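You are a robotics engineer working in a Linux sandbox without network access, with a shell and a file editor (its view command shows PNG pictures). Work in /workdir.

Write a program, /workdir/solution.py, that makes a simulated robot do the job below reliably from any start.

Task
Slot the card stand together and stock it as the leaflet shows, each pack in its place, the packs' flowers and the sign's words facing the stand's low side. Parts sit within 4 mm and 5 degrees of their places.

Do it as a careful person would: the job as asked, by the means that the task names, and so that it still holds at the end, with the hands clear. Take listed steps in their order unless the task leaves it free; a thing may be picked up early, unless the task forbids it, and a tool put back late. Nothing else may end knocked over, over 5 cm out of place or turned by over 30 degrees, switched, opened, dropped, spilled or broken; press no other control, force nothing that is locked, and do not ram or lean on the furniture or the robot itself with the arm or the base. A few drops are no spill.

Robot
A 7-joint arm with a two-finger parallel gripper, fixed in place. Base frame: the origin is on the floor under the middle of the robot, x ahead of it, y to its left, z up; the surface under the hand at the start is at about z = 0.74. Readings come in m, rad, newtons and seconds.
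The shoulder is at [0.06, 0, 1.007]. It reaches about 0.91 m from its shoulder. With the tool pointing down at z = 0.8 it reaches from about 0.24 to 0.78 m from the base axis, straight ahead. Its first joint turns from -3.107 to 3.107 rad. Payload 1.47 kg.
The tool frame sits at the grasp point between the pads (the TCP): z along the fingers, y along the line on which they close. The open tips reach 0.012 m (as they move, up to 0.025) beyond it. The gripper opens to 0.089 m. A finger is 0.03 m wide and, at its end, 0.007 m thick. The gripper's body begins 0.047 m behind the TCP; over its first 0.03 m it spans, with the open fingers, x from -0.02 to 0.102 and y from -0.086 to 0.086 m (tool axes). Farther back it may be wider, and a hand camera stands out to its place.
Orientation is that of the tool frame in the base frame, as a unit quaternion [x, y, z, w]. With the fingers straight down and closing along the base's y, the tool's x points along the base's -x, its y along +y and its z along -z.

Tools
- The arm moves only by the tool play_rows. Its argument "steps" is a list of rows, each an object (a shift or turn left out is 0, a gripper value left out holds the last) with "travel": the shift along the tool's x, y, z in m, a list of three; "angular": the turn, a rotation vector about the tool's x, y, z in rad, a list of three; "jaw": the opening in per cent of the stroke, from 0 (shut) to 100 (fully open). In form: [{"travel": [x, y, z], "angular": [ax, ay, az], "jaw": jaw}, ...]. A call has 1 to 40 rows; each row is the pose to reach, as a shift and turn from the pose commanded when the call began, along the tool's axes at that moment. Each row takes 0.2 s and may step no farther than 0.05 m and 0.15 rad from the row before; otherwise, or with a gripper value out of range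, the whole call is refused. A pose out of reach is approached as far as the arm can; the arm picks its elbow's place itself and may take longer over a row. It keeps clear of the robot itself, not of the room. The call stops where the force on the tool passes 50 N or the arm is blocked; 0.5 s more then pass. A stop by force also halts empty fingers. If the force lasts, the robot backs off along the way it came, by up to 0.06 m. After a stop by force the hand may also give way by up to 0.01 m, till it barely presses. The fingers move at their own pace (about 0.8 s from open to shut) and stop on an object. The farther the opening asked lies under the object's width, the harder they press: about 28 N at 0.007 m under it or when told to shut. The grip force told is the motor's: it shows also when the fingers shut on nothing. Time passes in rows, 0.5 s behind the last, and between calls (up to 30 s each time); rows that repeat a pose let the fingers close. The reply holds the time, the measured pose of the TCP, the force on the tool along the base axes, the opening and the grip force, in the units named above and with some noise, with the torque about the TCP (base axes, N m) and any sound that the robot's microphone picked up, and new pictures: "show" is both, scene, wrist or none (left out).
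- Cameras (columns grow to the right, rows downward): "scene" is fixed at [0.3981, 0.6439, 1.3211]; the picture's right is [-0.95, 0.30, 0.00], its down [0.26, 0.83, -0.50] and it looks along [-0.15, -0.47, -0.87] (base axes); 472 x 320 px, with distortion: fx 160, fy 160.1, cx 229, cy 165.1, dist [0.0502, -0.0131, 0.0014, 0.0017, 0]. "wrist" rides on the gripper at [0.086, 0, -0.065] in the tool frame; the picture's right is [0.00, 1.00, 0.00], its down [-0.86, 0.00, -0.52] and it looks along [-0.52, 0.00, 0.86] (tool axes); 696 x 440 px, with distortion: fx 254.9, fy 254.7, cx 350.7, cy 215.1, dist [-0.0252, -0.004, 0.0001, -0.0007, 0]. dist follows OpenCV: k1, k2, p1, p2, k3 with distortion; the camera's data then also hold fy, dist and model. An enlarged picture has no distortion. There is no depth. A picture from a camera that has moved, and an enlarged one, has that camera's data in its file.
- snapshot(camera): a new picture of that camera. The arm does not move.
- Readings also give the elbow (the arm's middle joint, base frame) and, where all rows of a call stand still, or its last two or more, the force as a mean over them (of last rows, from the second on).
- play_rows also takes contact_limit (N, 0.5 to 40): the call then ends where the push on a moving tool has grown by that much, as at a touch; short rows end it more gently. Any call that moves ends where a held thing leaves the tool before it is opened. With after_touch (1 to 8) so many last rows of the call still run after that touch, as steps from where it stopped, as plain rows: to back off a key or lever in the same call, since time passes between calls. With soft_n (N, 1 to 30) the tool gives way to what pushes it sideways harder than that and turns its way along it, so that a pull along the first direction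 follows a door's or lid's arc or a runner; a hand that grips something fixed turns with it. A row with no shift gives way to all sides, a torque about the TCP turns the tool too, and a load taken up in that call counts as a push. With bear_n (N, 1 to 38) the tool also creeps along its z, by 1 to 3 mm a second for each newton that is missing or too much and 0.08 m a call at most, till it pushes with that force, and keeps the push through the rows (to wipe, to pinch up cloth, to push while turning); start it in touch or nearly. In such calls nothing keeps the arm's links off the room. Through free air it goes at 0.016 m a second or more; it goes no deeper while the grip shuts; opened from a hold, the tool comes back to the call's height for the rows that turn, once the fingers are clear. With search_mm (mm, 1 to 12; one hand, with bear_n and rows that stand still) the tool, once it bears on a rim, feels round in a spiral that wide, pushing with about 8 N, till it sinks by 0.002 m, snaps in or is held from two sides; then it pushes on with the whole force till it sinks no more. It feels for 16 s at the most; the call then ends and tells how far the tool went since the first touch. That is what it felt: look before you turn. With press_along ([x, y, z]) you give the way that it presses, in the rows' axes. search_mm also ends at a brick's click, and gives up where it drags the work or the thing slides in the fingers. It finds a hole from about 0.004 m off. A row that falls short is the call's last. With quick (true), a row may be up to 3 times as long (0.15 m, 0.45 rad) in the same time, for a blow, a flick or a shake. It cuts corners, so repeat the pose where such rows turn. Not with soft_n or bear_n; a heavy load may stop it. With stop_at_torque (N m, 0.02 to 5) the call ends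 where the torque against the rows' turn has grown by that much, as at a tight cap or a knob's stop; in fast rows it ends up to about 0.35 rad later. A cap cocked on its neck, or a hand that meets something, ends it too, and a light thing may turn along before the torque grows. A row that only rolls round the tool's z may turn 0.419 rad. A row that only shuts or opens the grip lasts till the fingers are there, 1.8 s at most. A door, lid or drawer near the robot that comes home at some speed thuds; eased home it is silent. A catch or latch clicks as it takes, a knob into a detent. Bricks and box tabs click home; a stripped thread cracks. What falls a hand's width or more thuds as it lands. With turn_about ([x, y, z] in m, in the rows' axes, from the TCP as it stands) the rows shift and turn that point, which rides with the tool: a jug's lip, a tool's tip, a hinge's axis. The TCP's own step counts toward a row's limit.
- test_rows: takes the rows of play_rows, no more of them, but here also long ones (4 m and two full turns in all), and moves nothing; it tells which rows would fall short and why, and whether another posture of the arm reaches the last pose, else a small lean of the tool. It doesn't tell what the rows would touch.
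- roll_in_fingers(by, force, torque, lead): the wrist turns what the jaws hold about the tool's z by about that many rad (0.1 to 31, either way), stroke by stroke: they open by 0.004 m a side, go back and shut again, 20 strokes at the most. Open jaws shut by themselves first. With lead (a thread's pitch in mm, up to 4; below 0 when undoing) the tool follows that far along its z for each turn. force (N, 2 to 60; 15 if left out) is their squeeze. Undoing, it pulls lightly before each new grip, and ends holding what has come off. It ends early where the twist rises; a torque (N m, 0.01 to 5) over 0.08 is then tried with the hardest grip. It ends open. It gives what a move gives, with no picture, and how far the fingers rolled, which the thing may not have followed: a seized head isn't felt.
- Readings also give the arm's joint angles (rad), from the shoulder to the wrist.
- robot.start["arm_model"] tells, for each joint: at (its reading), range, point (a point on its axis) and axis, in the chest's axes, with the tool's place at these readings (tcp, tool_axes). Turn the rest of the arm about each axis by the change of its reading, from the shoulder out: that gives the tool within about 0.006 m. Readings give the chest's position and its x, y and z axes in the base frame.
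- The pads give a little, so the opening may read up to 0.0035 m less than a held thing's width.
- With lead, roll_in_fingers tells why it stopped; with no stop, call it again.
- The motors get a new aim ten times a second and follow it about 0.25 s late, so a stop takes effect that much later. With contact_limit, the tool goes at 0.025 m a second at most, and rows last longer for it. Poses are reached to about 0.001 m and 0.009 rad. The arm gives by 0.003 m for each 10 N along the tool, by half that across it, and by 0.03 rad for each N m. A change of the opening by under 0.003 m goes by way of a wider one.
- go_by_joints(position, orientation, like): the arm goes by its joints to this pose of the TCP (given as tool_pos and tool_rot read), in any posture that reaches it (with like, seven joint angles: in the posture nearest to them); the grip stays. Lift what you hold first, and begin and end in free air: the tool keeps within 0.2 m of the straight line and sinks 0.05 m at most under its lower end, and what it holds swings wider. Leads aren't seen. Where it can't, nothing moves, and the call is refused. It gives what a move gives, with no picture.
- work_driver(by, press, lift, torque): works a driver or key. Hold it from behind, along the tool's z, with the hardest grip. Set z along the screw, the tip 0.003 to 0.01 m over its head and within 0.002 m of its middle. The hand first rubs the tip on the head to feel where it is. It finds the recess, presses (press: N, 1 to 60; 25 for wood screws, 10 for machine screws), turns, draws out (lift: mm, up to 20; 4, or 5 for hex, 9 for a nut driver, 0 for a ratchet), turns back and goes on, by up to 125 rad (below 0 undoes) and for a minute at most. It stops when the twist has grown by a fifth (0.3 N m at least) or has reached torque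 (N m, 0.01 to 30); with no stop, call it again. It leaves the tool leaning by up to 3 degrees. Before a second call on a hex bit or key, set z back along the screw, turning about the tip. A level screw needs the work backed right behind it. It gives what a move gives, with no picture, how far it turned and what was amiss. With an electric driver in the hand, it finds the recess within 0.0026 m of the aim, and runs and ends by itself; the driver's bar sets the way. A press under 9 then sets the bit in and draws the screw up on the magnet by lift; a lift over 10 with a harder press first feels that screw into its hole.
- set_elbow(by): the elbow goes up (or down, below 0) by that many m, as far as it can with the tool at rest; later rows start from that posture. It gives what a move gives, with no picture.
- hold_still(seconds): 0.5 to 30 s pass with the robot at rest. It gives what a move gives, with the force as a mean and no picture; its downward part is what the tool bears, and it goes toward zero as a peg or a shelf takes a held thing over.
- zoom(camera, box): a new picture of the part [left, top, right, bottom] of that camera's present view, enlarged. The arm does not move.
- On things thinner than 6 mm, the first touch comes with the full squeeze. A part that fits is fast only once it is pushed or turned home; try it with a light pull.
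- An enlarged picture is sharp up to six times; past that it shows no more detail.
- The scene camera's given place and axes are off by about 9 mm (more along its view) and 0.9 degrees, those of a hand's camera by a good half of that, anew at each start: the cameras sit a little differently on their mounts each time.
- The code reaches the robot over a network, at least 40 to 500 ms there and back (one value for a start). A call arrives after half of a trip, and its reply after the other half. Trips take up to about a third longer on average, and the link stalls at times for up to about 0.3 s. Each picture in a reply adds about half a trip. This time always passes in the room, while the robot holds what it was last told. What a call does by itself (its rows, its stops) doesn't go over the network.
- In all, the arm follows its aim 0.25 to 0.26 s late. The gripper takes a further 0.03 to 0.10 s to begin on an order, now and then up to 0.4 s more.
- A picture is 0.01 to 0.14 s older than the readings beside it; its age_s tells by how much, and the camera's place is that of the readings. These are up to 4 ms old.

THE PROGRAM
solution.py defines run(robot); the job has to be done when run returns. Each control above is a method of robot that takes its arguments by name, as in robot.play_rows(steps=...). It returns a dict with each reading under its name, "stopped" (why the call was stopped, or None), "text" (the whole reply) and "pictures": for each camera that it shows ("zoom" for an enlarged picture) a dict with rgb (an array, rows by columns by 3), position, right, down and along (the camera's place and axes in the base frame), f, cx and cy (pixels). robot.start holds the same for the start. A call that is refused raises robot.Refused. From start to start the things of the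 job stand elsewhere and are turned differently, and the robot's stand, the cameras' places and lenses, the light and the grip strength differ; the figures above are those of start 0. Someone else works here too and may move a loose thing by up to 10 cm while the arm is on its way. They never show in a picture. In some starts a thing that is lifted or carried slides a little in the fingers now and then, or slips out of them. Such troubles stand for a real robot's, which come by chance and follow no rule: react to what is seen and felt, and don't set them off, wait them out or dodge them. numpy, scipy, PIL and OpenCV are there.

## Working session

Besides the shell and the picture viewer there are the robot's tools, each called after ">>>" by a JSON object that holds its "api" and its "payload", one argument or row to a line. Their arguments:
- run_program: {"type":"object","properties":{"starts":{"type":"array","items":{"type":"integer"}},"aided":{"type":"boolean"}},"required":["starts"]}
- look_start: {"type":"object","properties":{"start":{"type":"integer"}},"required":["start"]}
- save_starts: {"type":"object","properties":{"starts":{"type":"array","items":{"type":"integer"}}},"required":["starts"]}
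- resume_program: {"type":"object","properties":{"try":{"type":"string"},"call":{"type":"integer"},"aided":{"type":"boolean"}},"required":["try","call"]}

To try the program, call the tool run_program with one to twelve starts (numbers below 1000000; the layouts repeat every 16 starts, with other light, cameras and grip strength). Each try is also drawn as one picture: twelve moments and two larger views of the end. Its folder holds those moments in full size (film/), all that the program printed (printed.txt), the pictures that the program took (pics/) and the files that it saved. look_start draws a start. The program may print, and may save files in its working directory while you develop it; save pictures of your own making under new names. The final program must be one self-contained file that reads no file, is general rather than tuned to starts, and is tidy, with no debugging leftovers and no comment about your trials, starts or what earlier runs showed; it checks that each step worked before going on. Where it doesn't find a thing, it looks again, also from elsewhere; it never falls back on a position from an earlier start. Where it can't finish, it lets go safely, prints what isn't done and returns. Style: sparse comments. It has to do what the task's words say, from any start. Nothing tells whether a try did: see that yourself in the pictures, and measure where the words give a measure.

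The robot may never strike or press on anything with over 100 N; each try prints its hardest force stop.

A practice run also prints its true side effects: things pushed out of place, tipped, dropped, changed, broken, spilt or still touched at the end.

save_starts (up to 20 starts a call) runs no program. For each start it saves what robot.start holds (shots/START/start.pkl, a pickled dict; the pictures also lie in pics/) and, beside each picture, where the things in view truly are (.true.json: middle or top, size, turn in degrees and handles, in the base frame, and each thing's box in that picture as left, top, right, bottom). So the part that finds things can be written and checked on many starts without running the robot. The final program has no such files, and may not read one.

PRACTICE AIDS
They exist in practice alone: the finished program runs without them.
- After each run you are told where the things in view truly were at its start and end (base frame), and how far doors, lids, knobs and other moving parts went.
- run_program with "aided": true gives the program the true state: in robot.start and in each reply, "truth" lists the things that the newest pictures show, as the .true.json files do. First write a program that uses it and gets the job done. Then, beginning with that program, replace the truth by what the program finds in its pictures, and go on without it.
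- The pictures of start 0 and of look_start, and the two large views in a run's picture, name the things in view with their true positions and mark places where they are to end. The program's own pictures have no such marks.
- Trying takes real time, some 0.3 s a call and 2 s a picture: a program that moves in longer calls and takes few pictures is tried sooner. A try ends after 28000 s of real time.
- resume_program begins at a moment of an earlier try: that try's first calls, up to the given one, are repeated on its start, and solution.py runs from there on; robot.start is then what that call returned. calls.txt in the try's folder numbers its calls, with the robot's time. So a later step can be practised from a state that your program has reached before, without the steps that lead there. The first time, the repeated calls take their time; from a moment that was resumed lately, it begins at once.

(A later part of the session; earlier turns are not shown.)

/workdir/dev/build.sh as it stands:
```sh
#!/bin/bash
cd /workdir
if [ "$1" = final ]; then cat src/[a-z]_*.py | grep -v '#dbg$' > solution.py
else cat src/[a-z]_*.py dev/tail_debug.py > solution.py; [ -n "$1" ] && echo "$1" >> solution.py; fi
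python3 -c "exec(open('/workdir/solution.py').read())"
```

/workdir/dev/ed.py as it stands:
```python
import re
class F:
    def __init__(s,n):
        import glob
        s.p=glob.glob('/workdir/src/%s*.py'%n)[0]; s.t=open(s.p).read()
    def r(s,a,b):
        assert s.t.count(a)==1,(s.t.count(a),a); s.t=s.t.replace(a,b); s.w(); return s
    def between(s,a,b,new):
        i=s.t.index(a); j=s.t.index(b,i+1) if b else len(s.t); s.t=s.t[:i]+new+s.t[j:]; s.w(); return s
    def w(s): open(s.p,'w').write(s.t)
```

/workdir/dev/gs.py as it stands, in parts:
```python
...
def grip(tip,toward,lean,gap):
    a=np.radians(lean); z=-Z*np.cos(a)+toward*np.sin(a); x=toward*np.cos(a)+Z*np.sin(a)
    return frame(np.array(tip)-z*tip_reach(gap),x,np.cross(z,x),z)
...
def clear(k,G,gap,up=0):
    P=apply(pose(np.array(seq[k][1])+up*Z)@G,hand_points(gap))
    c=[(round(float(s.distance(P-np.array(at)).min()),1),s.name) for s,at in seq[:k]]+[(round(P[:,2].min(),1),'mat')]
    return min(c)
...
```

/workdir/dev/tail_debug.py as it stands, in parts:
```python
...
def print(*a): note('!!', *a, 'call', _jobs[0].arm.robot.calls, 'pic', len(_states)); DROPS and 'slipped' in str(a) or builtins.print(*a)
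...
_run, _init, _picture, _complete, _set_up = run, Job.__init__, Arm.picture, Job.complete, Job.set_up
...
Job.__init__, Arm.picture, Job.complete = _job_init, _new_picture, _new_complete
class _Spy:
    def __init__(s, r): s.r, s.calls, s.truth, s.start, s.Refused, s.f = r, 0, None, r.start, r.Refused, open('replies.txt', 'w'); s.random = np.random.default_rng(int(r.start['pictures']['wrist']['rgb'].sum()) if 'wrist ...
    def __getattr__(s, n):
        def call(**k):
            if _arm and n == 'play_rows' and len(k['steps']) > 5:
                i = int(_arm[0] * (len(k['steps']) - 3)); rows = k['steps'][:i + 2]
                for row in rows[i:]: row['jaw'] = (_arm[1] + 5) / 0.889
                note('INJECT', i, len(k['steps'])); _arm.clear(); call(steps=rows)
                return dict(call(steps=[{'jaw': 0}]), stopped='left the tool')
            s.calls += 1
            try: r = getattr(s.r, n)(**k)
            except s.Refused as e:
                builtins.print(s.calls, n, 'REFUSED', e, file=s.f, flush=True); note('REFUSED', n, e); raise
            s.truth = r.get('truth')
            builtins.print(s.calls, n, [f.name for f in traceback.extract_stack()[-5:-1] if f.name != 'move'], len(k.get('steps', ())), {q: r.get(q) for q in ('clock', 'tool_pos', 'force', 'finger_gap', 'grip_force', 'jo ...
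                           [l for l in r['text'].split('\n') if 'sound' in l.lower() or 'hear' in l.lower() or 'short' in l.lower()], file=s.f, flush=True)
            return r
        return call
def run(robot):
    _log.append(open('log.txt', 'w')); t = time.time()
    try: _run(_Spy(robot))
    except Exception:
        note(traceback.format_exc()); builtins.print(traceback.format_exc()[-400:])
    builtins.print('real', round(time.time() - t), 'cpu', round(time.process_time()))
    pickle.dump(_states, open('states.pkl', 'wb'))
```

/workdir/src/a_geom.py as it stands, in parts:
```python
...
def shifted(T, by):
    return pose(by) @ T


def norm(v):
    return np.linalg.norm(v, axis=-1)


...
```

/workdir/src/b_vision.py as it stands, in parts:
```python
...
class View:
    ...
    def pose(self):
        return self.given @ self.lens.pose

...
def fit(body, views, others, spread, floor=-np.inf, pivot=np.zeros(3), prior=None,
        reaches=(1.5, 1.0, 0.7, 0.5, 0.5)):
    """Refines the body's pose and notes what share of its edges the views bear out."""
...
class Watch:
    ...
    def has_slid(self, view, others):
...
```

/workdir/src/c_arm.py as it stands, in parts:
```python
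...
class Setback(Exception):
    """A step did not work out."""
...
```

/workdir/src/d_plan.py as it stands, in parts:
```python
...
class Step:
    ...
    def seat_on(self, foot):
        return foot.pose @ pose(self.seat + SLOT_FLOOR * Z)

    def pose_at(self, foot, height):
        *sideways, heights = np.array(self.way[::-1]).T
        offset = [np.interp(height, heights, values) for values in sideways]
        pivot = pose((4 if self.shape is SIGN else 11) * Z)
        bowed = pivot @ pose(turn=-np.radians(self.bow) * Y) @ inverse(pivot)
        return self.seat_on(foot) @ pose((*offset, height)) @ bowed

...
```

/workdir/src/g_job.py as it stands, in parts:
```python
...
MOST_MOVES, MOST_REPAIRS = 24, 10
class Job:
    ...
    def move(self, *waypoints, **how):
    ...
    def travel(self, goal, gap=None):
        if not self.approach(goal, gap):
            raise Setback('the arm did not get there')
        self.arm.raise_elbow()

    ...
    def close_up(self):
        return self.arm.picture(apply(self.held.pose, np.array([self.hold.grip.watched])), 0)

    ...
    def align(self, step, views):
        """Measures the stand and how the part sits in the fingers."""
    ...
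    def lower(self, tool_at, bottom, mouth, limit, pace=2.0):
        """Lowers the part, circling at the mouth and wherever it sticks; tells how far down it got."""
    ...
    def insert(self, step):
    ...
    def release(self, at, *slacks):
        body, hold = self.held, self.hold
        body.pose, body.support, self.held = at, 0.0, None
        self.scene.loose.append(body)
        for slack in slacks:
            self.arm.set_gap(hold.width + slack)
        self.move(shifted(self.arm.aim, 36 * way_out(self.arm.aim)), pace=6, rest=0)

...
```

View /tmp/m.png

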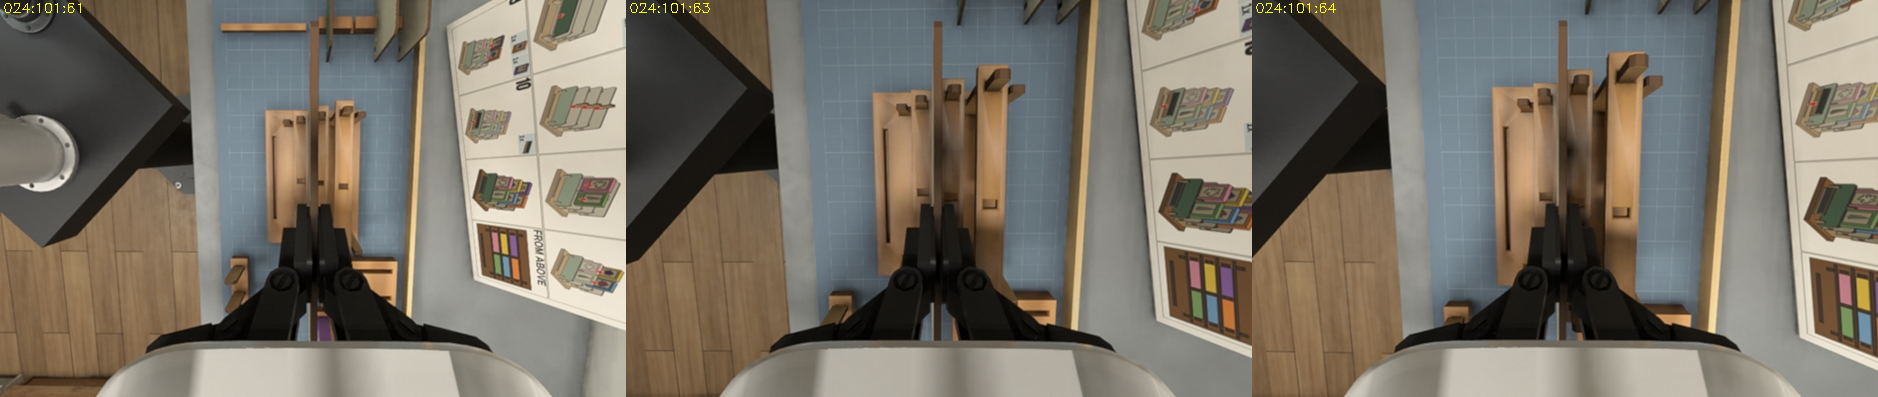

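```bash
cd /workdir && python3 - <<'E'
exec(open('dev/ed.py').read())
g=F('g')
g.r("""        scene, body, hold, axis = self.scene, self.held, self.hold, self.hold.grip.axis
""","""        scene, body, hold, grip = self.scene, self.held, self.hold, self.hold.grip
""")
g.r("""        fit(body, views[-1:], scene.bodies, np.r_[0.3 + 0.2 * axis, 0.01 - 0.005 * axis],
            pivot=np.array(hold.grip.tip, float))
""","""        spread = np.r_[0.3 + 0.2 * grip.axis, 0.002 * abs(grip.camera_side) + 0.005 * grip.axis + 0.01 * Z]
        fit(body, views[-1:], scene.bodies, spread, pivot=np.array(grip.tip, float))
""")
g.between("    def insert(self, step):","    def release(",'''    def insert(self, step):
        foot, views, misses, stuck_at = self.scene.foot, [], 0, 0
        halts = [h for h in (step.way[0][2], step.halt, step.drop or -3) if h]

        def tool_at(height):
            nudge = np.interp(height - stuck_at, (-10, -3), (0, NUDGES[misses]))
            return step.pose_at(foot, height) @ pose(nudge * self.hold.grip.axis) @ self.hold.tool

        self.travel(tool_at(halts[0]))
        while halts:
            trusted = misses == 1 or (step.misses % 3 == 2 and not misses)  # the close-up may mislead
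            if not trusted and self.watch.has_slid(self.close_up(), self.scene.bodies):
                raise Setback('it has slid in the fingers')
            self.align(step, views)
            limit, pace = (5, 4) if halts[0] == step.way[0][2] else (8, 2)
            height = self.lower(tool_at, halts[0], step.mouth, limit, pace)
            if height - max(halts[0], 0) < (6 if misses > 1 and len(halts) == 1 else 2.2):
                halts.pop(0)
                continue
            misses, stuck_at = misses + 1, height
            if misses == len(NUDGES):
                raise Setback('it does not go in')
            views.clear()
            self.move(shifted(self.arm.aim, 5 * Z), pace=2)
        self.release(step.seat_on(foot), self.hold.grip.slack)

''')
g.r("MOST_MOVES, MOST_REPAIRS = 24, 10\n","NUDGES = (0, 0, 1.3, -1.3)  # across the slot, try by try\nMOST_MOVES, MOST_REPAIRS = 24, 10\n")
E
sed -n '/^yellow pack/,/^purple pack/p' runs/024_start106/log.txt | grep -v -e hues -e '^review [a-o]' -e '^review [q-z]' | cut -c1-130
```

```text
yellow pack 741.4 call 338
  hold True 18.0 32.0 [  0.    5.  105.5] [ 127.28 -127.28    0.  ] lean 0
  look 0.91 [ 0.03 -0.87 -0.07] [-0.1   0.19  0.55]
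  gap 17.5 18.0 [-0.5, 0.1, 0.1] [ 0.67  0.25 -0.74] [-0.   -0.03 -0.01]
  watch 6 1.0
  held 0.74 [-0.65  0.13 -0.23] [-0.01  0.43 -0.24]
  foot 0.94 [-0.02 -0.08 -0.  ] [ 0.    0.   -0.06]
  down 40.6 42 [-0.5, -1.0, -0.6] None
  watch 6 1.0
  held 0.83 [-0.41  0.16 -0.21] [0.03 0.26 0.05]
  foot 0.94 [-0.09 -0.01  0.04] [ 0.    0.   -0.01]
  down -0.0 -3 [-0.8, -0.4, 4.9] None
  foot 0.95 [0.16 0.16 0.03] [ 0.    0.   -0.05]
  seen 0.96 [ 3.99 -2.53 -1.17] [-0.45 -0.83 -0.15]
  foot 0.95 [ 0.02  0.01 -0.01] [ 0.    0.   -0.03]
  seen 0.95 [ 3.14 -1.54 -0.5 ] [-0.03 -0.64  0.22]
orient pack [1.309, 1.005, 1.057, 1.057]
blue pack 791.1 call 361
  hold True 18.0 32.0 [  0.    5.  105.5] [ 127.28 -127.28    0.  ] lean 1
  look 0.87 [ 0.01 -0.94 -0.16] [-0.33 -0.12 -0.43]
  gap 17.9 18.0 [-0.3, -0.7, 0.1] [ 0.44  0.22 -0.02] [-0.18 -0.02 -0.36]
  watch 6 0.33
!! blue pack: it has slid in the fingers call 371 pic 132
  foot 0.96 [-0.02 -0.37 -0.04] [0. 0. 0.]
  spot [ -52.99 -181.55   -1.5 ] [0.   0.   0.01]
  in hand 0.88 [ 0.46  1.6  -6.63] [-1.67 -0.56  0.08]
  set [ 0.7  -0.99 -4.1 ] [-0.21  0.05 -0.17] [0.9, -0.4, 0.2]
  seen 0.87 [ -52.21 -142.35  -86.1 ] [-0.09 -0.04  0.1 ]
  seen 0.9 [ -50.58 -141.99  -85.22] [ 0.01 -0.54 -0.23]
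orient pack [1.285, 0.906, 0.898, 0.898]
  hold True 18.0 32.0 [  0.    5.  105.5] [ 127.28 -127.28    0.  ] lean 0
  gap 17.5 18.0 [-0.3, -0.9, 0.2] [-0.3  -0.11 -0.3 ] [ 0.05 -0.03 -0.24]
  watch 6 1.0
  held 0.88 [-0.21  0.4   0.04] [ 0.13  0.22 -0.16]
  foot 0.96 [-0.24  0.53  0.01] [0.   0.   0.04]
  down 42.2 42 [-0.3, 0.3, -1.2] None
  watch 6 1.0
  held 0.84 [ 0.1   0.07 -0.08] [-0.01 -0.06 -0.04]
  foot 0.95 [ 0.13  0.04 -0.07] [ 0.    0.   -0.02]
  down -0.5 -3 [-1.3, -0.2, 4.1] None
  foot 0.93 [ 0.41 -0.14  0.05] [0.   0.   0.07]
  seen 0.85 [ 0.43  0.19 -0.14] [-0.01  0.11  0.18]
orient pack [1.266, 1.172, 1.089, 1.089]
  foot 0.95 [-0.22 -0.14  0.35] [ 0.   0.  -0.1]
review pack 0.9 [ 1.36 -1.24 -0.87] [ 0.   -0.3  -0.04] 0.45
review pack 0.9 [ 1.45 -0.93 -0.69] [-0.22 -0.32  0.09] 1.0
review pack 0.94 [ 2.52 -1.67 -0.68] [-0.09 -0.36 -0.01] 1.25
review pack 0.94 [ 0.98  0.71 -0.82] [0.14 0.08 0.05] 1.25
purple pack 900.1 call 415
yellow pack 1081.8 call 496
  foot 0.96 [ 0.19 -0.31  0.11] [ 0.    0.   -0.05]
  seen 0.92 [ 2.83 -2.06 -0.99] [-0.22 -0.32  0.03]
orient pack [1.247, 1.153, 1.07, 1.07]
!! yellow pack: the hand cannot get hold of it call 498 pic 173
  foot 0.96 [0.05 0.   0.04] [0.   0.   0.01]
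  foot 0.96 [-0.3   0.04  0.02] [ 0.    0.   -0.01]
  seen 0.93 [ 3.29 -2.64 -1.32] [-0.38 -0.47 -0.06]
  foot 0.96 [ 0.09  0.   -0.09] [0.   0.   0.05]
  seen 0.92 [ 2.64 -2.24 -0.92] [-0.3  -0.25 -0.08]
orient pack [1.223, 1.129, 1.046, 1.046]
  foot 0.94 [ 0.2  -0.04  0.09] [0.   0.   0.02]
review pack 0.92 [ 1.66 -1.   -1.14] [ 0.23 -0.4  -0.11] 1.0
review pack 0.93 [ 2.25 -0.54 -1.15] [-0.02 -0.66  0.05] 0.9545454545454546
review pack 0.93 [ 2.66 -1.91 -1.04] [-0.18 -0.39 -0.03] 1.0
review pack 0.94 [ 2.08  1.12 -1.16] [ 0.34 -0.41  0.37] 1.0
review pack 0.88 [ 1.7  -1.3  -0.68] [ 0.09 -0.1  -0.65] 1.25
review pack 0.88 [-0.42  0.56 -0.64] [-0.02 -0.43  0.42] 1.25
!! The stand is built and stocked. call 521 pic 180
```

```bash
cd /workdir && python3 - <<'E'
exec(open('dev/ed.py').read())
d=F('d')
d.r("""        return (norm(off) < 3.3 and off[2] < 2.2 and turn < np.radians(4.5)
                and norm(twin.corners - seat.corners).max() < 5.5)""","""        return norm(off) < 4 and off[2] < 2.2 and turn < np.radians(4.5) and norm(twin.corners - seat.corners).max() < 5.5""")
E
cat dev/sum.py; python3 dev/sum.py '024*' | cut -c1-250 | head -60; grep -n -A14 "slipped out" runs/024_start107/log.txt | cut -c1-130
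```

```text
import sys,re,glob
for f in sorted(glob.glob('/workdir/runs/%s/log.txt'%sys.argv[1])):
    print(f.split('/')[-2]); cur=None; out=[]
    def flush():
        if cur and any(o[0] in 'I!T' for o in out):
            r=[]
            for o in out:
                if not r or r[-1].split('@')[0]!=o.split('@')[0]: r.append(o)
                else: r[-1]+='+'
            print(' ',cur+':',' '.join(r))
    for l in open(f):
        if re.match(r'[a-z ]+ [\d.]+ call \d+$',l): flush(); cur=re.sub(r' [\d.]+ call ',' c',l.strip()); out=[]
        elif l.startswith('INJECT'): out.append('I%s/%s'%tuple(l.split()[1:]))
        elif l.startswith('!!') and ':' in l:
            m=l.split(':')[1]; k=[v for q,v in (('slipped','DROP'),('slid','slid'),('cannot get','NOHOLD'),('not where','gone'),('not close','MISGRIP'),('not get there','NOGO'),('not found','NOTFOUND'),('not go in','NOTIN'),('no room','NOROOM'),('in the way','INWAY'),('come free','STUCK')) if q in m]
            if k: out.append('!%s@%s'%(k[0],l.split()[-1]))
        elif l.startswith('  stray') and not (out and out[-1].startswith('stray')): out.append('stray'+l.split()[1]+'('+','.join('%d'%float(x) for x in re.findall(r'\[(.*?)\]',l)[0].split())+')('+','.join('%.1f'%float(x) for x in re.findall(r'\[(.*?)\]',l)[1].split())+')')
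        elif l.startswith('  hold'): out.append(('F' if 'True' in l else 'turn'+l.split()[2]+'/')+l.split()[-1])
        elif l.startswith('  scoop'): out.append('scoop')
        elif 'TRUE SLIP' in l: out.append('T@')
        elif l.startswith('Traceback'): out.append('!CRASH')
    flush()
024_start100
  back divider c275: F8 !slid@103 F8
  green pack c351: F0 !slid@127 F0
  yellow pack c404: F0 !slid@144 F0
  purple pack c481: F0 !slid@170 F0
  orange pack c538: F1 !slid@187 F0
024_start101
  front tall panel c155: F25 !NOTIN@67 F25
  middle tall panel c223: F25 !NOTIN@89 F25 !NOTIN@100 F25 !NOTIN@109 F25
024_start102
024_start103
024_start106
  blue pack c361: F1 !slid@132 F0
  yellow pack c496: !NOHOLD@173
024_start107
  left side c49: F0 !slid@20 F0
  middle divider c285: F8 !slid@107 F8
  green pack c383: F0 !slid@137 F0
  purple pack c491: F1 turn18/45+ F0 turn18/45+ F15 F0 !slid@208 F0 F1+ F0+ !slid@238 F0+ turn18/45+ turn18/45 turn18/60+ turn18/45 !DROP@272 stray0.93(31,180,35)(-0.0,1.0,-0.0) turn18/45 !CRASH
024_start108
024_start111
  right side c66: F0 !slid@27 F0 !slid@32 F0
  front tall panel c213: F25 !slid@75 F25 !slid@80 F25
  middle tall panel c289: F25 !slid@94 F25
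024_start96
024_start99
  front divider c232: F8 !slid@91 F8
612:!! purple pack: it slipped out of the fingers call 921 pic 272
613-  foot 0.95 [ 0.32  0.14 -0.21] [0.   0.   0.11]
614-  board 0.94 [-0.18  0.3  -0.06] [ 0.  0. -0.]
615-  foot 0.95 [-0.36  0.23 -0.01] [ 0.    0.   -0.11]
616-  stray 0.93 [ 31.36 180.27  35.19] [-0.  1. -0.]
617-  seen 0.96 [ 58.16 137.67 -79.56] [ 68.99 -69.71 -69.38]
618-  seen 0.95 [ 57.58 137.84 -78.56] [ 69.11 -69.85 -69.77]
619-  seen 0.9 [ 57.68 137.9  -78.77] [ 68.92 -69.68 -69.37]
620-orient pack [0.891, 1.057, 0.887, 1.097]
621-hues [8.45]
622-  hold False 18 30 [ 0.   43.52 66.49] [ 100.84 -100.84   41.77] lean 45
623-  gap 17.7 18 [-0.6, 0.8, -0.2] [-0.18  0.18  0.29] [-0.02  0.02  0.02]
624-  spot [ 30.01 167.99  -1.5 ] [  0.     0.   -89.86]
625-  in hand 0.9 [-0.22 -3.32 -1.47] [-2.44  0.07  0.37]
626-  set [-0.29  0.39 -0.98] [-0.19  0.03  0.17] [-0.6, 0.2, 1.2]
```

```bash
cd /workdir && python3 - <<'E'
exec(open('dev/ed.py').read())
d=F('d')
d.r("""        return norm(off) < 4 and off[2] < 2.2 and turn < np.radians(4.5) and norm(twin.corners - seat.corners).max() < 5.5""","""        return (norm(off) < 4 and off[2] < 2.2 and turn < np.radians(4.5)
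                and norm(twin.corners - seat.corners).max() < 5.5)""")
p='dev/tail_debug.py'; t=open(p).read()
t=t.replace("            s.calls += 1\n","            s.calls += 1\n            if time.time() - _t0 > CAP: raise _Cap()\n")
t=t.replace("class _Spy:","class _Cap(BaseException): pass\n_t0, CAP = time.time(), 5400\nclass _Spy:")
t=t.replace("    try: _run(_Spy(robot))\n","    try: _run(_Spy(robot))\n    except _Cap: builtins.print('CAPPED')\n")
open(p,'w').write(t)
E
dev/build.sh "DROPS={'side':.2,'shelf':.17,'tall panel':.12,'low panel':.15,'divider':.2,'pack':.17,'sign':.15}; CAP=4800"
```

```text
(no output)
```

>>> {"api": "run_program", "payload": {
  "starts": [107,101,227,251,265,297,204,230],
  "aided": true
}}

```text
start 107: the program ran to its end; ended at 3312 s after 1451 calls; force stops 0; side effects: card stand divider0 is still touched; card stand divider1 is still touched; picture: runs/030_start107/film.png
truly, at the start (base frame, m): stepped side middle [0.525, -0.182, 0.819], turned 0.0 degrees; stepped side middle [0.525, -0.228, 0.819], turned -180.0 degrees; low panel middle [0.47, 0.25, 0.782], turned -90.0 degrees; tall panel middle [0.507, 0.25, 0.797], turned -90.0 degrees; tall panel middle [0.544, 0.25, 0.797], turned -90.0 degrees; tall panel middle [0.581, 0.25, 0.797], turned -90.0 degrees; stand shelf middle [0.417, 0.25, 0.761], turned -89.0 degrees; divider middle [0.326, -0.18, 0.782], turned 0.0 degrees; stand shelf middle [0.371, 0.25, 0.761], turned -92.0 degrees; divider middle [0.326, -0.225, 0.782], turned 0.0 degrees; stand shelf middle [0.325, 0.25, 0.761], turned -89.0 degrees; divider middle [0.326, -0.27, 0.782], turned 0.0 degrees; pink card pack middle [0.522, -0.397, 0.804], turned -90.0 degrees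; green card pack middle [0.577, -0.302, 0.804], turned -90.0 degrees; yellow card pack middle [0.467, -0.397, 0.804], turned -90.0 degrees; blue card pack middle [0.577, -0.397, 0.804], turned -90.0 degrees
truly, at the end (base frame, m): stepped side middle [0.456, 0.054, 0.82], turned 0.0 degrees; stepped side middle [0.456, -0.114, 0.82], turned 0.0 degrees; low panel middle [0.417, -0.03, 0.801], turned -90.0 degrees; tall panel middle [0.444, -0.03, 0.816], turned -90.0 degrees; tall panel middle [0.47, -0.03, 0.846], turned -90.0 degrees; tall panel middle [0.495, -0.029, 0.876], turned -90.0 degrees; divider middle [0.429, -0.038, 0.85], turned 0.0 degrees; stand shelf middle [0.456, -0.03, 0.829], turned -90.0 degrees; divider middle [0.458, -0.029, 0.865], turned 0.0 degrees; stand shelf middle [0.431, -0.03, 0.799], turned -90.0 degrees; divider middle [0.326, -0.27, 0.782], turned 0.0 degrees; pink card pack middle [0.522, -0.397, 0.804], turned -90.0 degrees; green card pack middle [0.577, -0.302, 0.804], turned -90.0 degrees; yellow card pack middle [0.467, -0.397, 0.804], turned -90.0 degrees; blue card pack middle [0.577, -0.397, 0.804], turned -90.0 degrees; purple card pack middle [0.467, -0.302, 0.804], turned -90.0 degrees
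front divider: it was not found
front divider: it was not found
front divider: it was not found
SKIPPED front divider
middle divider: it does not go in
CAPPED
real 4806 cpu 1174

start 101: the program ran to its end; ended at 1555 s after 699 calls; force stops 0; side effects: none; picture: runs/030_start101/film.png
truly, at the start (base frame, m): stepped side middle [0.571, 0.243, 0.819], turned 45.0 degrees; stepped side middle [0.603, 0.21, 0.819], turned -135.0 degrees; low panel middle [0.226, 0.509, 0.782], turned -45.0 degrees; tall panel middle [0.252, 0.535, 0.797], turned -45.0 degrees; tall panel middle [0.279, 0.561, 0.797], turned -45.0 degrees; tall panel middle [0.305, 0.588, 0.797], turned -45.0 degrees; stand shelf middle [0.189, 0.472, 0.761], turned -44.0 degrees; divider middle [0.429, 0.103, 0.782], turned 45.0 degrees; stand shelf middle [0.156, 0.439, 0.761], turned -47.0 degrees; divider middle [0.46, 0.071, 0.782], turned 45.0 degrees; stand shelf middle [0.124, 0.407, 0.761], turned -44.0 degrees; divider middle [0.492, 0.04, 0.782], turned 45.0 degrees; pink card pack middle [0.721, 0.088, 0.804], turned -45.0 degrees; green card pack middle [0.692, 0.194, 0.804], turned -45.0 degrees; yellow card pack middle [0.682, 0.049, 0.804], turned -45.0 degrees; blue card pack middle [0.759, 0.127, 0.804], turned -45.0 degrees
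truly, at the end (base frame, m): stepped side middle [0.356, 0.361, 0.82], turned 45.0 degrees; stepped side middle [0.476, 0.243, 0.82], turned 45.0 degrees; low panel middle [0.389, 0.274, 0.801], turned -45.0 degrees; tall panel middle [0.407, 0.292, 0.816], turned -45.0 degrees; tall panel middle [0.425, 0.312, 0.846], turned -45.0 degrees; tall panel middle [0.444, 0.329, 0.876], turned -45.0 degrees; stand shelf middle [0.435, 0.321, 0.859], turned -45.0 degrees; divider middle [0.435, 0.321, 0.884], turned 45.0 degrees; pink card pack middle [0.369, 0.312, 0.856], turned -45.0 degrees; green card pack middle [0.427, 0.254, 0.856], turned -45.0 degrees; yellow card pack middle [0.388, 0.331, 0.886], turned -44.0 degrees; blue card pack middle [0.446, 0.274, 0.886], turned -44.0 degrees; purple card pack middle [0.406, 0.351, 0.916], turned -45.0 degrees; orange card pack middle [0.465, 0.291, 0.916], turned -45.0 degrees; stand sign middle [0.367, 0.253, 0.776], turned -45.0 degrees; card stand work board middle [0.412, 0.298, 0.755], turned -45.0 degrees
front tall panel: the fingers did not close on it as planned
The stand is built and stocked.
real 2210 cpu 197

start 227: the program ran to its end; ended at 1379 s after 604 calls; force stops 0; side effects: none; picture: runs/030_start227/film.png
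truly, at the start (base frame, m): stepped side middle [0.535, 0.349, 0.819], turned 45.0 degrees; stepped side middle [0.568, 0.316, 0.819], turned -135.0 degrees; low panel middle [0.191, 0.615, 0.782], turned -45.0 degrees; tall panel middle [0.217, 0.641, 0.797], turned -45.0 degrees; tall panel middle [0.243, 0.668, 0.797], turned -45.0 degrees; tall panel middle [0.269, 0.694, 0.797], turned -45.0 degrees; stand shelf middle [0.153, 0.578, 0.761], turned -44.0 degrees; divider middle [0.393, 0.209, 0.782], turned 45.0 degrees; stand shelf middle [0.121, 0.545, 0.761], turned -47.0 degrees; divider middle [0.425, 0.177, 0.782], turned 45.0 degrees; stand shelf middle [0.088, 0.513, 0.761], turned -44.0 degrees; divider middle [0.457, 0.146, 0.782], turned 45.0 degrees; pink card pack middle [0.685, 0.194, 0.804], turned -45.0 degrees; green card pack middle [0.657, 0.301, 0.804], turned -45.0 degrees; yellow card pack middle [0.646, 0.156, 0.804], turned -45.0 degrees; blue card pack middle [0.724, 0.233, 0.804], turned -45.0 degrees
truly, at the end (base frame, m): stepped side middle [0.322, 0.469, 0.82], turned 45.0 degrees; stepped side middle [0.439, 0.349, 0.82], turned 45.0 degrees; low panel middle [0.352, 0.382, 0.801], turned -46.0 degrees; tall panel middle [0.371, 0.4, 0.816], turned -46.0 degrees; tall panel middle [0.389, 0.418, 0.846], turned -46.0 degrees; tall panel middle [0.408, 0.436, 0.876], turned -46.0 degrees; stand shelf middle [0.399, 0.427, 0.859], turned -46.0 degrees; stand shelf middle [0.381, 0.409, 0.829], turned -46.0 degrees; divider middle [0.381, 0.409, 0.854], turned 45.0 degrees; stand shelf middle [0.362, 0.391, 0.799], turned -46.0 degrees; divider middle [0.399, 0.427, 0.884], turned 45.0 degrees; pink card pack middle [0.333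, 0.42, 0.856], turned -46.0 degrees; green card pack middle [0.391, 0.363, 0.856], turned -45.0 degrees; yellow card pack middle [0.352, 0.439, 0.886], turned -45.0 degrees; blue card pack middle [0.409, 0.38, 0.886], turned -45.0 degrees; purple card pack middle [0.371, 0.458, 0.916], turned -45.0 degrees
The stand is built and stocked.
real 1955 cpu 165

start 251: the program ran to its end; ended at 1222 s after 609 calls; force stops 0; side effects: none; picture: runs/030_start251/film.png
truly, at the start (base frame, m): stepped side middle [0.525, -0.182, 0.819], turned 0.0 degrees; stepped side middle [0.525, -0.228, 0.819], turned -180.0 degrees; low panel middle [0.47, 0.25, 0.782], turned -90.0 degrees; tall panel middle [0.507, 0.25, 0.797], turned -90.0 degrees; tall panel middle [0.544, 0.25, 0.797], turned -90.0 degrees; tall panel middle [0.581, 0.25, 0.797], turned -90.0 degrees; stand shelf middle [0.417, 0.25, 0.761], turned -89.0 degrees; divider middle [0.326, -0.18, 0.782], turned 0.0 degrees; stand shelf middle [0.371, 0.25, 0.761], turned -92.0 degrees; divider middle [0.326, -0.225, 0.782], turned 0.0 degrees; stand shelf middle [0.325, 0.25, 0.761], turned -89.0 degrees; divider middle [0.326, -0.27, 0.782], turned 0.0 degrees; pink card pack middle [0.522, -0.397, 0.804], turned -90.0 degrees; green card pack middle [0.577, -0.302, 0.804], turned -90.0 degrees; yellow card pack middle [0.467, -0.397, 0.804], turned -90.0 degrees; blue card pack middle [0.577, -0.397, 0.804], turned -90.0 degrees
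truly, at the end (base frame, m): stepped side middle [0.457, 0.055, 0.82], turned 0.0 degrees; stepped side middle [0.458, -0.113, 0.82], turned 0.0 degrees; low panel middle [0.418, -0.03, 0.801], turned -90.0 degrees; tall panel middle [0.444, -0.03, 0.816], turned -90.0 degrees; tall panel middle [0.471, -0.029, 0.846], turned -90.0 degrees; tall panel middle [0.496, -0.03, 0.876], turned -90.0 degrees; stand shelf middle [0.484, -0.029, 0.859], turned -90.0 degrees; stand shelf middle [0.458, -0.03, 0.829], turned -90.0 degrees; stand shelf middle [0.432, -0.03, 0.799], turned -90.0 degrees; divider middle [0.484, -0.029, 0.884], turned 0.0 degrees; pink card pack middle [0.432, 0.011, 0.856], turned -90.0 degrees; green card pack middle [0.432, -0.071, 0.856], turned -90.0 degrees; yellow card pack middle [0.457, 0.012, 0.886], turned -90.0 degrees; blue card pack middle [0.458, -0.071, 0.886], turned -90.0 degrees; purple card pack middle [0.484, 0.012, 0.916], turned -90.0 degrees; orange card pack middle [0.485, -0.07, 0.916], turned -90.0 degrees
blue pack: it has slid in the fingers
purple pack: it has slid in the fingers
The stand is built and stocked.
real 1799 cpu 147

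start 265: the program ran to its end; ended at 878 s after 393 calls; force stops 0; side effects: none; picture: runs/030_start265/film.png
truly, at the start (base frame, m): stepped side middle [0.606, 0.207, 0.819], turned 45.0 degrees; stepped side middle [0.639, 0.175, 0.819], turned -135.0 degrees; low panel middle [0.262, 0.474, 0.782], turned -45.0 degrees; tall panel middle [0.288, 0.5, 0.797], turned -45.0 degrees; tall panel middle [0.314, 0.526, 0.797], turned -45.0 degrees; tall panel middle [0.34, 0.552, 0.797], turned -45.0 degrees; stand shelf middle [0.224, 0.436, 0.761], turned -44.0 degrees; divider middle [0.464, 0.068, 0.782], turned 45.0 degrees; stand shelf middle [0.192, 0.404, 0.761], turned -47.0 degrees; divider middle [0.496, 0.036, 0.782], turned 45.0 degrees; stand shelf middle [0.159, 0.371, 0.761], turned -44.0 degrees; divider middle [0.528, 0.004, 0.782], turned 45.0 degrees; pink card pack middle [0.756, 0.053, 0.804], turned -45.0 degrees; green card pack middle [0.728, 0.159, 0.804], turned -45.0 degrees; yellow card pack middle [0.717, 0.014, 0.804], turned -45.0 degrees; blue card pack middle [0.795, 0.092, 0.804], turned -45.0 degrees
truly, at the end (base frame, m): stepped side middle [0.391, 0.326, 0.82], turned 45.0 degrees; stepped side middle [0.51, 0.207, 0.821], turned 45.0 degrees; low panel middle [0.492, 0.368, 0.779], turned -45.0 degrees; tall panel middle [0.363, 0.2, 0.794], turned -45.0 degrees; tall panel middle [0.501, 0.397, 0.794], turned -45.0 degrees; tall panel middle [0.576, 0.058, 0.781], turned -32.0 degrees; stand shelf middle [0.276, 0.424, 0.758], turned -45.0 degrees; divider middle [0.464, 0.068, 0.782], turned 45.0 degrees; stand shelf middle [0.451, 0.267, 0.83], turned -45.0 degrees; divider middle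 [0.496, 0.036, 0.782], turned 45.0 degrees; stand shelf middle [0.432, 0.248, 0.8], turned -45.0 degrees; divider middle [0.528, 0.004, 0.782], turned 45.0 degrees; pink card pack middle [0.756, 0.053, 0.804], turned -45.0 degrees; green card pack middle [0.728, 0.159, 0.804], turned -45.0 degrees; yellow card pack middle [0.717, 0.014, 0.804], turned -45.0 degrees; blue card pack middle [0.795, 0.092, 0.804], turned -45.0 degrees
back shelf: the hand cannot get hold of it
back shelf: the hand cannot get hold of it
back shelf: the hand cannot get hold of it
back shelf: the hand cannot get hold of it
back shelf: the hand cannot get hold of it
Stopped: the back shelf could not be put in its place.
Not done: back shelf, front tall panel, middle tall panel, back tall panel, low panel, front divider, middle divider, back divider, pink pack, green pack, yellow pack, blue pack, purple pack, orange pack, sign.
real 1339 cpu 234

start 297: the program ran to its end; ended at 1735 s after 801 calls; force stops 0; side effects: none; picture: runs/030_start297/film.png
truly, at the start (base frame, m): stepped side middle [0.606, 0.207, 0.819], turned 45.0 degrees; stepped side middle [0.639, 0.175, 0.819], turned -135.0 degrees; low panel middle [0.262, 0.474, 0.782], turned -45.0 degrees; tall panel middle [0.288, 0.5, 0.797], turned -45.0 degrees; tall panel middle [0.314, 0.526, 0.797], turned -45.0 degrees; tall panel middle [0.34, 0.552, 0.797], turned -45.0 degrees; stand shelf middle [0.224, 0.436, 0.761], turned -44.0 degrees; divider middle [0.464, 0.068, 0.782], turned 45.0 degrees; stand shelf middle [0.192, 0.404, 0.761], turned -47.0 degrees; divider middle [0.496, 0.036, 0.782], turned 45.0 degrees; stand shelf middle [0.159, 0.371, 0.761], turned -44.0 degrees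; divider middle [0.528, 0.004, 0.782], turned 45.0 degrees; pink card pack middle [0.756, 0.053, 0.804], turned -45.0 degrees; green card pack middle [0.728, 0.159, 0.804], turned -45.0 degrees; yellow card pack middle [0.717, 0.014, 0.804], turned -45.0 degrees; blue card pack middle [0.795, 0.092, 0.804], turned -45.0 degrees
truly, at the end (base frame, m): stepped side middle [0.392, 0.327, 0.82], turned 45.0 degrees; stepped side middle [0.511, 0.207, 0.82], turned 45.0 degrees; low panel middle [0.424, 0.24, 0.801], turned -45.0 degrees; tall panel middle [0.442, 0.258, 0.816], turned -45.0 degrees; tall panel middle [0.461, 0.276, 0.846], turned -45.0 degrees; tall panel middle [0.479, 0.294, 0.876], turned -45.0 degrees; divider middle [0.471, 0.285, 0.884], turned 45.0 degrees; pink card pack middle [0.405, 0.278, 0.856], turned -45.0 degrees; green card pack middle [0.462, 0.219, 0.856], turned -45.0 degrees; yellow card pack middle [0.422, 0.296, 0.886], turned -45.0 degrees; blue card pack middle [0.479, 0.238, 0.886], turned -45.0 degrees; purple card pack middle [0.441, 0.315, 0.916], turned -45.0 degrees; orange card pack middle [0.499, 0.257, 0.916], turned -45.0 degrees; stand sign middle [0.403, 0.218, 0.776], turned -45.0 degrees; card stand leaflet middle [0.69, 0.425, 0.873], turned -49.0 degrees; card stand work board middle [0.447, 0.263, 0.755], turned -45.0 degrees
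back divider: it is not where it was
The stand is built and stocked.
real 2298 cpu 285

start 204: the program ran to its end; ended at 1909 s after 805 calls; force stops 0; side effects: none; picture: runs/030_start204/film.png
truly, at the start (base frame, m): stepped side middle [0.641, 0.172, 0.819], turned 45.0 degrees; stepped side middle [0.674, 0.139, 0.819], turned -135.0 degrees; low panel middle [0.297, 0.438, 0.782], turned -45.0 degrees; tall panel middle [0.323, 0.465, 0.797], turned -45.0 degrees; tall panel middle [0.349, 0.491, 0.797], turned -45.0 degrees; tall panel middle [0.375, 0.517, 0.797], turned -45.0 degrees; stand shelf middle [0.26, 0.401, 0.761], turned -44.0 degrees; divider middle [0.499, 0.033, 0.782], turned 45.0 degrees; stand shelf middle [0.227, 0.368, 0.761], turned -47.0 degrees; divider middle [0.531, 0.001, 0.782], turned 45.0 degrees; stand shelf middle [0.194, 0.336, 0.761], turned -44.0 degrees; divider middle [0.563, -0.031, 0.782], turned 45.0 degrees; pink card pack middle [0.791, 0.018, 0.804], turned -45.0 degrees; green card pack middle [0.763, 0.124, 0.804], turned -45.0 degrees; yellow card pack middle [0.752, -0.021, 0.804], turned -45.0 degrees; blue card pack middle [0.83, 0.057, 0.804], turned -45.0 degrees
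truly, at the end (base frame, m): stepped side middle [0.429, 0.292, 0.82], turned 44.0 degrees; stepped side middle [0.546, 0.172, 0.82], turned 44.0 degrees; low panel middle [0.46, 0.205, 0.801], turned 134.0 degrees; tall panel middle [0.478, 0.223, 0.816], turned -46.0 degrees; tall panel middle [0.497, 0.241, 0.846], turned -46.0 degrees; tall panel middle [0.515, 0.26, 0.876], turned -46.0 degrees; divider middle [0.506, 0.25, 0.884], turned 44.0 degrees; pink card pack middle [0.44, 0.244, 0.856], turned -45.0 degrees; green card pack middle [0.497, 0.183, 0.856], turned -46.0 degrees; yellow card pack middle [0.459, 0.262, 0.886], turned -46.0 degrees; blue card pack middle [0.518, 0.203, 0.886], turned -45.0 degrees; purple card pack middle [0.476, 0.279, 0.916], turned -45.0 degrees; orange card pack middle [0.535, 0.22, 0.916], turned -45.0 degrees; stand sign middle [0.438, 0.184, 0.776], turned -46.0 degrees; card stand leaflet middle [0.746, 0.379, 0.873], turned -40.0 degrees; card stand work board middle [0.482, 0.228, 0.755], turned -45.0 degrees
front shelf: it has slid in the fingers
front shelf: it has slid in the fingers
The stand is built and stocked.
real 2465 cpu 170

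start 230: the program ran to its end; ended at 1550 s after 710 calls; force stops 0; side effects: none; picture: runs/030_start230/film.png
truly, at the start (base frame, m): stepped side middle [0.571, 0.384, 0.819], turned 45.0 degrees; stepped side middle [0.603, 0.351, 0.819], turned -135.0 degrees; low panel middle [0.226, 0.651, 0.782], turned -45.0 degrees; tall panel middle [0.252, 0.677, 0.797], turned -45.0 degrees; tall panel middle [0.279, 0.703, 0.797], turned -45.0 degrees; tall panel middle [0.305, 0.729, 0.797], turned -45.0 degrees; stand shelf middle [0.189, 0.613, 0.761], turned -44.0 degrees; divider middle [0.429, 0.245, 0.782], turned 45.0 degrees; stand shelf middle [0.156, 0.581, 0.761], turned -47.0 degrees; divider middle [0.46, 0.213, 0.782], turned 45.0 degrees; stand shelf middle [0.124, 0.548, 0.761], turned -44.0 degrees; divider middle [0.492, 0.181, 0.782], turned 45.0 degrees; pink card pack middle [0.721, 0.23, 0.804], turned -45.0 degrees; green card pack middle [0.692, 0.336, 0.804], turned -45.0 degrees; yellow card pack middle [0.682, 0.191, 0.804], turned -45.0 degrees; blue card pack middle [0.759, 0.269, 0.804], turned -45.0 degrees
truly, at the end (base frame, m): stepped side middle [0.357, 0.505, 0.82], turned 45.0 degrees; stepped side middle [0.475, 0.385, 0.82], turned 45.0 degrees; low panel middle [0.388, 0.418, 0.801], turned -45.0 degrees; tall panel middle [0.406, 0.436, 0.816], turned -45.0 degrees; tall panel middle [0.425, 0.454, 0.846], turned -45.0 degrees; tall panel middle [0.443, 0.473, 0.876], turned -45.0 degrees; stand shelf middle [0.434, 0.464, 0.859], turned -45.0 degrees; divider middle [0.398, 0.427, 0.824], turned 44.0 degrees; divider middle [0.416, 0.445, 0.854], turned 45.0 degrees; stand shelf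 middle [0.397, 0.427, 0.799], turned -45.0 degrees; divider middle [0.435, 0.464, 0.884], turned 45.0 degrees; pink card pack middle [0.368, 0.456, 0.856], turned -46.0 degrees; green card pack middle [0.426, 0.396, 0.856], turned -45.0 degrees; yellow card pack middle [0.387, 0.474, 0.886], turned -45.0 degrees; blue card pack middle [0.445, 0.417, 0.886], turned -46.0 degrees; purple card pack middle [0.407, 0.494, 0.916], turned -45.0 degrees
front divider: it has slid in the fingers
pink pack: it has slid in the fingers
The stand is built and stocked.
real 2018 cpu 195
```

```bash
cd /workdir; python3 dev/sum.py '030*' | cut -c1-420; sed -n '/^back shelf/,$p' runs/030_start265/log.txt | grep -v -e hues -e orient -e '  foot' -e '  seen' | cut -c1-140 | head -70
```

```text
030_start101
  front tall panel c153: F25 I2/15 !DROP@60 stray0.93(22,258,52)(-0.6,0.0,0.8) F45 !MISGRIP@70 F45
  purple pack c447: F0 I4/17 !DROP@155 stray0.95(22,-248,69)(-0.0,0.1,-1.0) F3
  sign c540: F40 I3/18 !DROP@184 stray0.93(-37,-306,0)(1.0,0.0,0.0) turn46.25/30 turn4/45 F40
030_start107
  middle shelf c111: F15 I1/15 !DROP@42 stray0.9(-84,277,11)(-0.0,0.0,1.0) F15
  front divider c284: F8 I9/13 !DROP@102 stray0.58(187,110,0)(-1.0,0.1,-0.0) !NOTFOUND@194 stray0.66(206,5,0)(1.0,0.2,0.0) !NOTFOUND@345 stray0.64(188,111,4)(-0.9,0.5,0.2) !NOTFOUND@434
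  middle divider c1391: F8 !NOTIN@449 F8
030_start204
  front shelf c90: F15 !slid@36 T@ F15 !slid@44 T@ F15
  back tall panel c267: F25 I0/15 !DROP@91 stray0.97(120,273,57)(-0.1,-0.1,1.0) F33
  low panel c332: F0 I1/16 !DROP@112 stray0.93(-20,284,16)(1.0,-0.0,-0.2) turn61.25/33 turn4/45 F0
  green pack c528: F15 T@++ turn18/45+ F0 turn18/45+ F0
030_start227
  purple pack c376: F0 I10/17 !DROP@138 stray0.67(203,-125,27)(-0.6,0.8,0.0) turn74.25/12 F15
030_start230
  back shelf c133: F15 I5/15 !DROP@51 stray0.94(-9,195,13)(-0.1,0.1,-1.0) turn20.75/13 !DROP@58 stray0.98(101,38,2)(0.0,0.0,1.0) F15
  front divider c308: F8 T@ !slid@104 F8
  pink pack c399: F15 T@ !slid@134 T@ F0
  green pack c460: F30 I5/16 !DROP@151 stray0.95(100,-197,70)(0.0,0.0,1.0) F0
  purple pack c565: F0 I8/17 !DROP@184 stray0.94(38,-163,54)(-0.0,1.0,0.0) turn18/45 F0
030_start251
  yellow pack c330: F0 !DROP@123 stray0.95(9,-369,53)(0.0,0.0,-1.0) F0
  blue pack c400: F0 T@ !slid@146 T@ F0
  purple pack c454: F0 I1/17 !DROP@162 stray0.94(9,-272,53)(-0.0,0.0,-1.0) F0 !slid@174 F0
030_start265
  middle shelf c115: F15 I5/15 !DROP@42 stray0.96(-38,200,20)(0.0,0.0,-1.0) F15
  back shelf c195: F15 I2/15 !DROP@67 stray0.91(-13,235,7)(0.4,0.0,0.9) !NOHOLD@97++++ !CRASH
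030_start297
  left side c51: F0 I4/11 !DROP@19 stray0.94(132,41,22)(0.0,-1.0,0.0) turn42.25/46 turn6/45 F0
  front tall panel c251: F25 I1/15 !DROP@80 stray0.95(49,278,47)(-0.0,0.0,1.0) F25
  middle tall panel c320: F25 I7/15 !DROP@101 stray0.97(68,119,54)(-0.0,0.1,1.0) F16
  middle divider c445: F8 I0/14 !DROP@144 stray0.92(-131,-244,31)(0.0,0.2,1.0) turn19.25/4 F8
  back divider c538: F8 !gone@169 stray0.91(-130,-220,13)(-0.0,-1.0,0.0) turn19.25/45 F8
back shelf 384.7 call 195
  hold True 20.6 34.6 [-0.   -6.6  29.62] [-119.27 -119.27  -15.7 ] lean 15
  look 0.94 [-0.22 -0.48 -0.02] [-0.02  0.02 -0.  ]
  gap 20.6 20.6 [-1.1, 0.3, -0.5] [-0.07  0.53 -1.62] [ 0.12  0.19 -0.38]
INJECT 2 15
!! back shelf: it slipped out of the fingers call 205 pic 67
  board 0.95 [-0.19  0.13 -0.  ] [-0.    0.   -0.03]
  stray 0.91 [-13.02 235.22   7.34] [0.44 0.   0.9 ]
  stray 0.79 [-12.37 236.48   2.77] [0.04 0.01 1.  ]
  stray 0.65 [-12.57 234.99   6.74] [-0.23  0.01 -0.97]
  aside low panel 4
  elbow [0.831, 0.274, 0.374, 1.984, -0.129, 0.904, -1.082] None [ 0.41  0.23 -1.05] [ 0.02  0.   -0.02]
  gap 4.2 4 [1.7, 0.7, 0.0] [-0.73 -0.4  -1.27] [-0.09 -0.05  0.06]
  spot [101.14  42.57  -1.5 ] [0.   0.   0.18]
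  set [ 0.34  0.91 -0.34] [-0.02 -0.02 -0.09] [-0.6, -1.4, 3.3]
  aside tall panel 4
  gap 4.3 4 [1.1, 0.1, 1.1] [-0.1  -0.48 -0.73] [ 0.11 -0.26 -0.11]
  spot [-108.77   13.91   -1.5 ] [0.   0.   0.18]
  set [1.14 0.76 0.22] [ 0.03  0.04 -0.24] [-0.9, 1.0, 0.2]
  aside tall panel 4
  gap 3.8 4 [-1.1, 0.6, 0.6] [-1.53 -0.31  0.47] [-0.07  0.04  0.15]
  spot [129.1   56.66  -1.5 ] [0.   0.   0.18]
  set [-0.01  0.12  0.26] [-0.05  0.13 -0.1 ] [0.2, -0.1, 0.3]
  aside tall panel 4
  gap 4.2 4 [0.0, -0.1, -0.1] [ 0.84 -0.4  -0.48] [ 0.03  0.22 -0.05]
  spot [ -37.97 -237.87   -1.5 ] [0.   0.   0.18]
  set [-0.61  0.38 -0.  ] [ 0.09 -0.12  0.05] [0.4, 0.5, 3.1]
!! back shelf: the hand cannot get hold of it call 348 pic 97
!! back shelf: the hand cannot get hold of it call 360 pic 101
!! back shelf: the hand cannot get hold of it call 370 pic 105
!! back shelf: the hand cannot get hold of it call 382 pic 109
!! back shelf: the hand cannot get hold of it call 392 pic 113
!! Stopped: the back shelf could not be put in its place. call 392 pic 113
Traceback (most recent call last):
  File "solution.py", line 2152, in run
    stage()
    ~~~~~^^
  File "solution.py", line 2133, in work
    self.complete(step)
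    ~~~~~~~~~~~~~^^^^^^
  File "solution.py", line 2211, in _new_complete
    try: _complete(self, step)
         ~~~~~~~~~^^^^^^^^^^^^
  File "solution.py", line 2095, in complete
    raise Setback(f'the {step.name} could not be put in its place')
<run_path>.Setback: the back shelf could not be put in its place

!! Not done: back shelf, front tall panel, middle tall panel, back tall panel, low panel, front divider, middle divider, back divider, pink 
```

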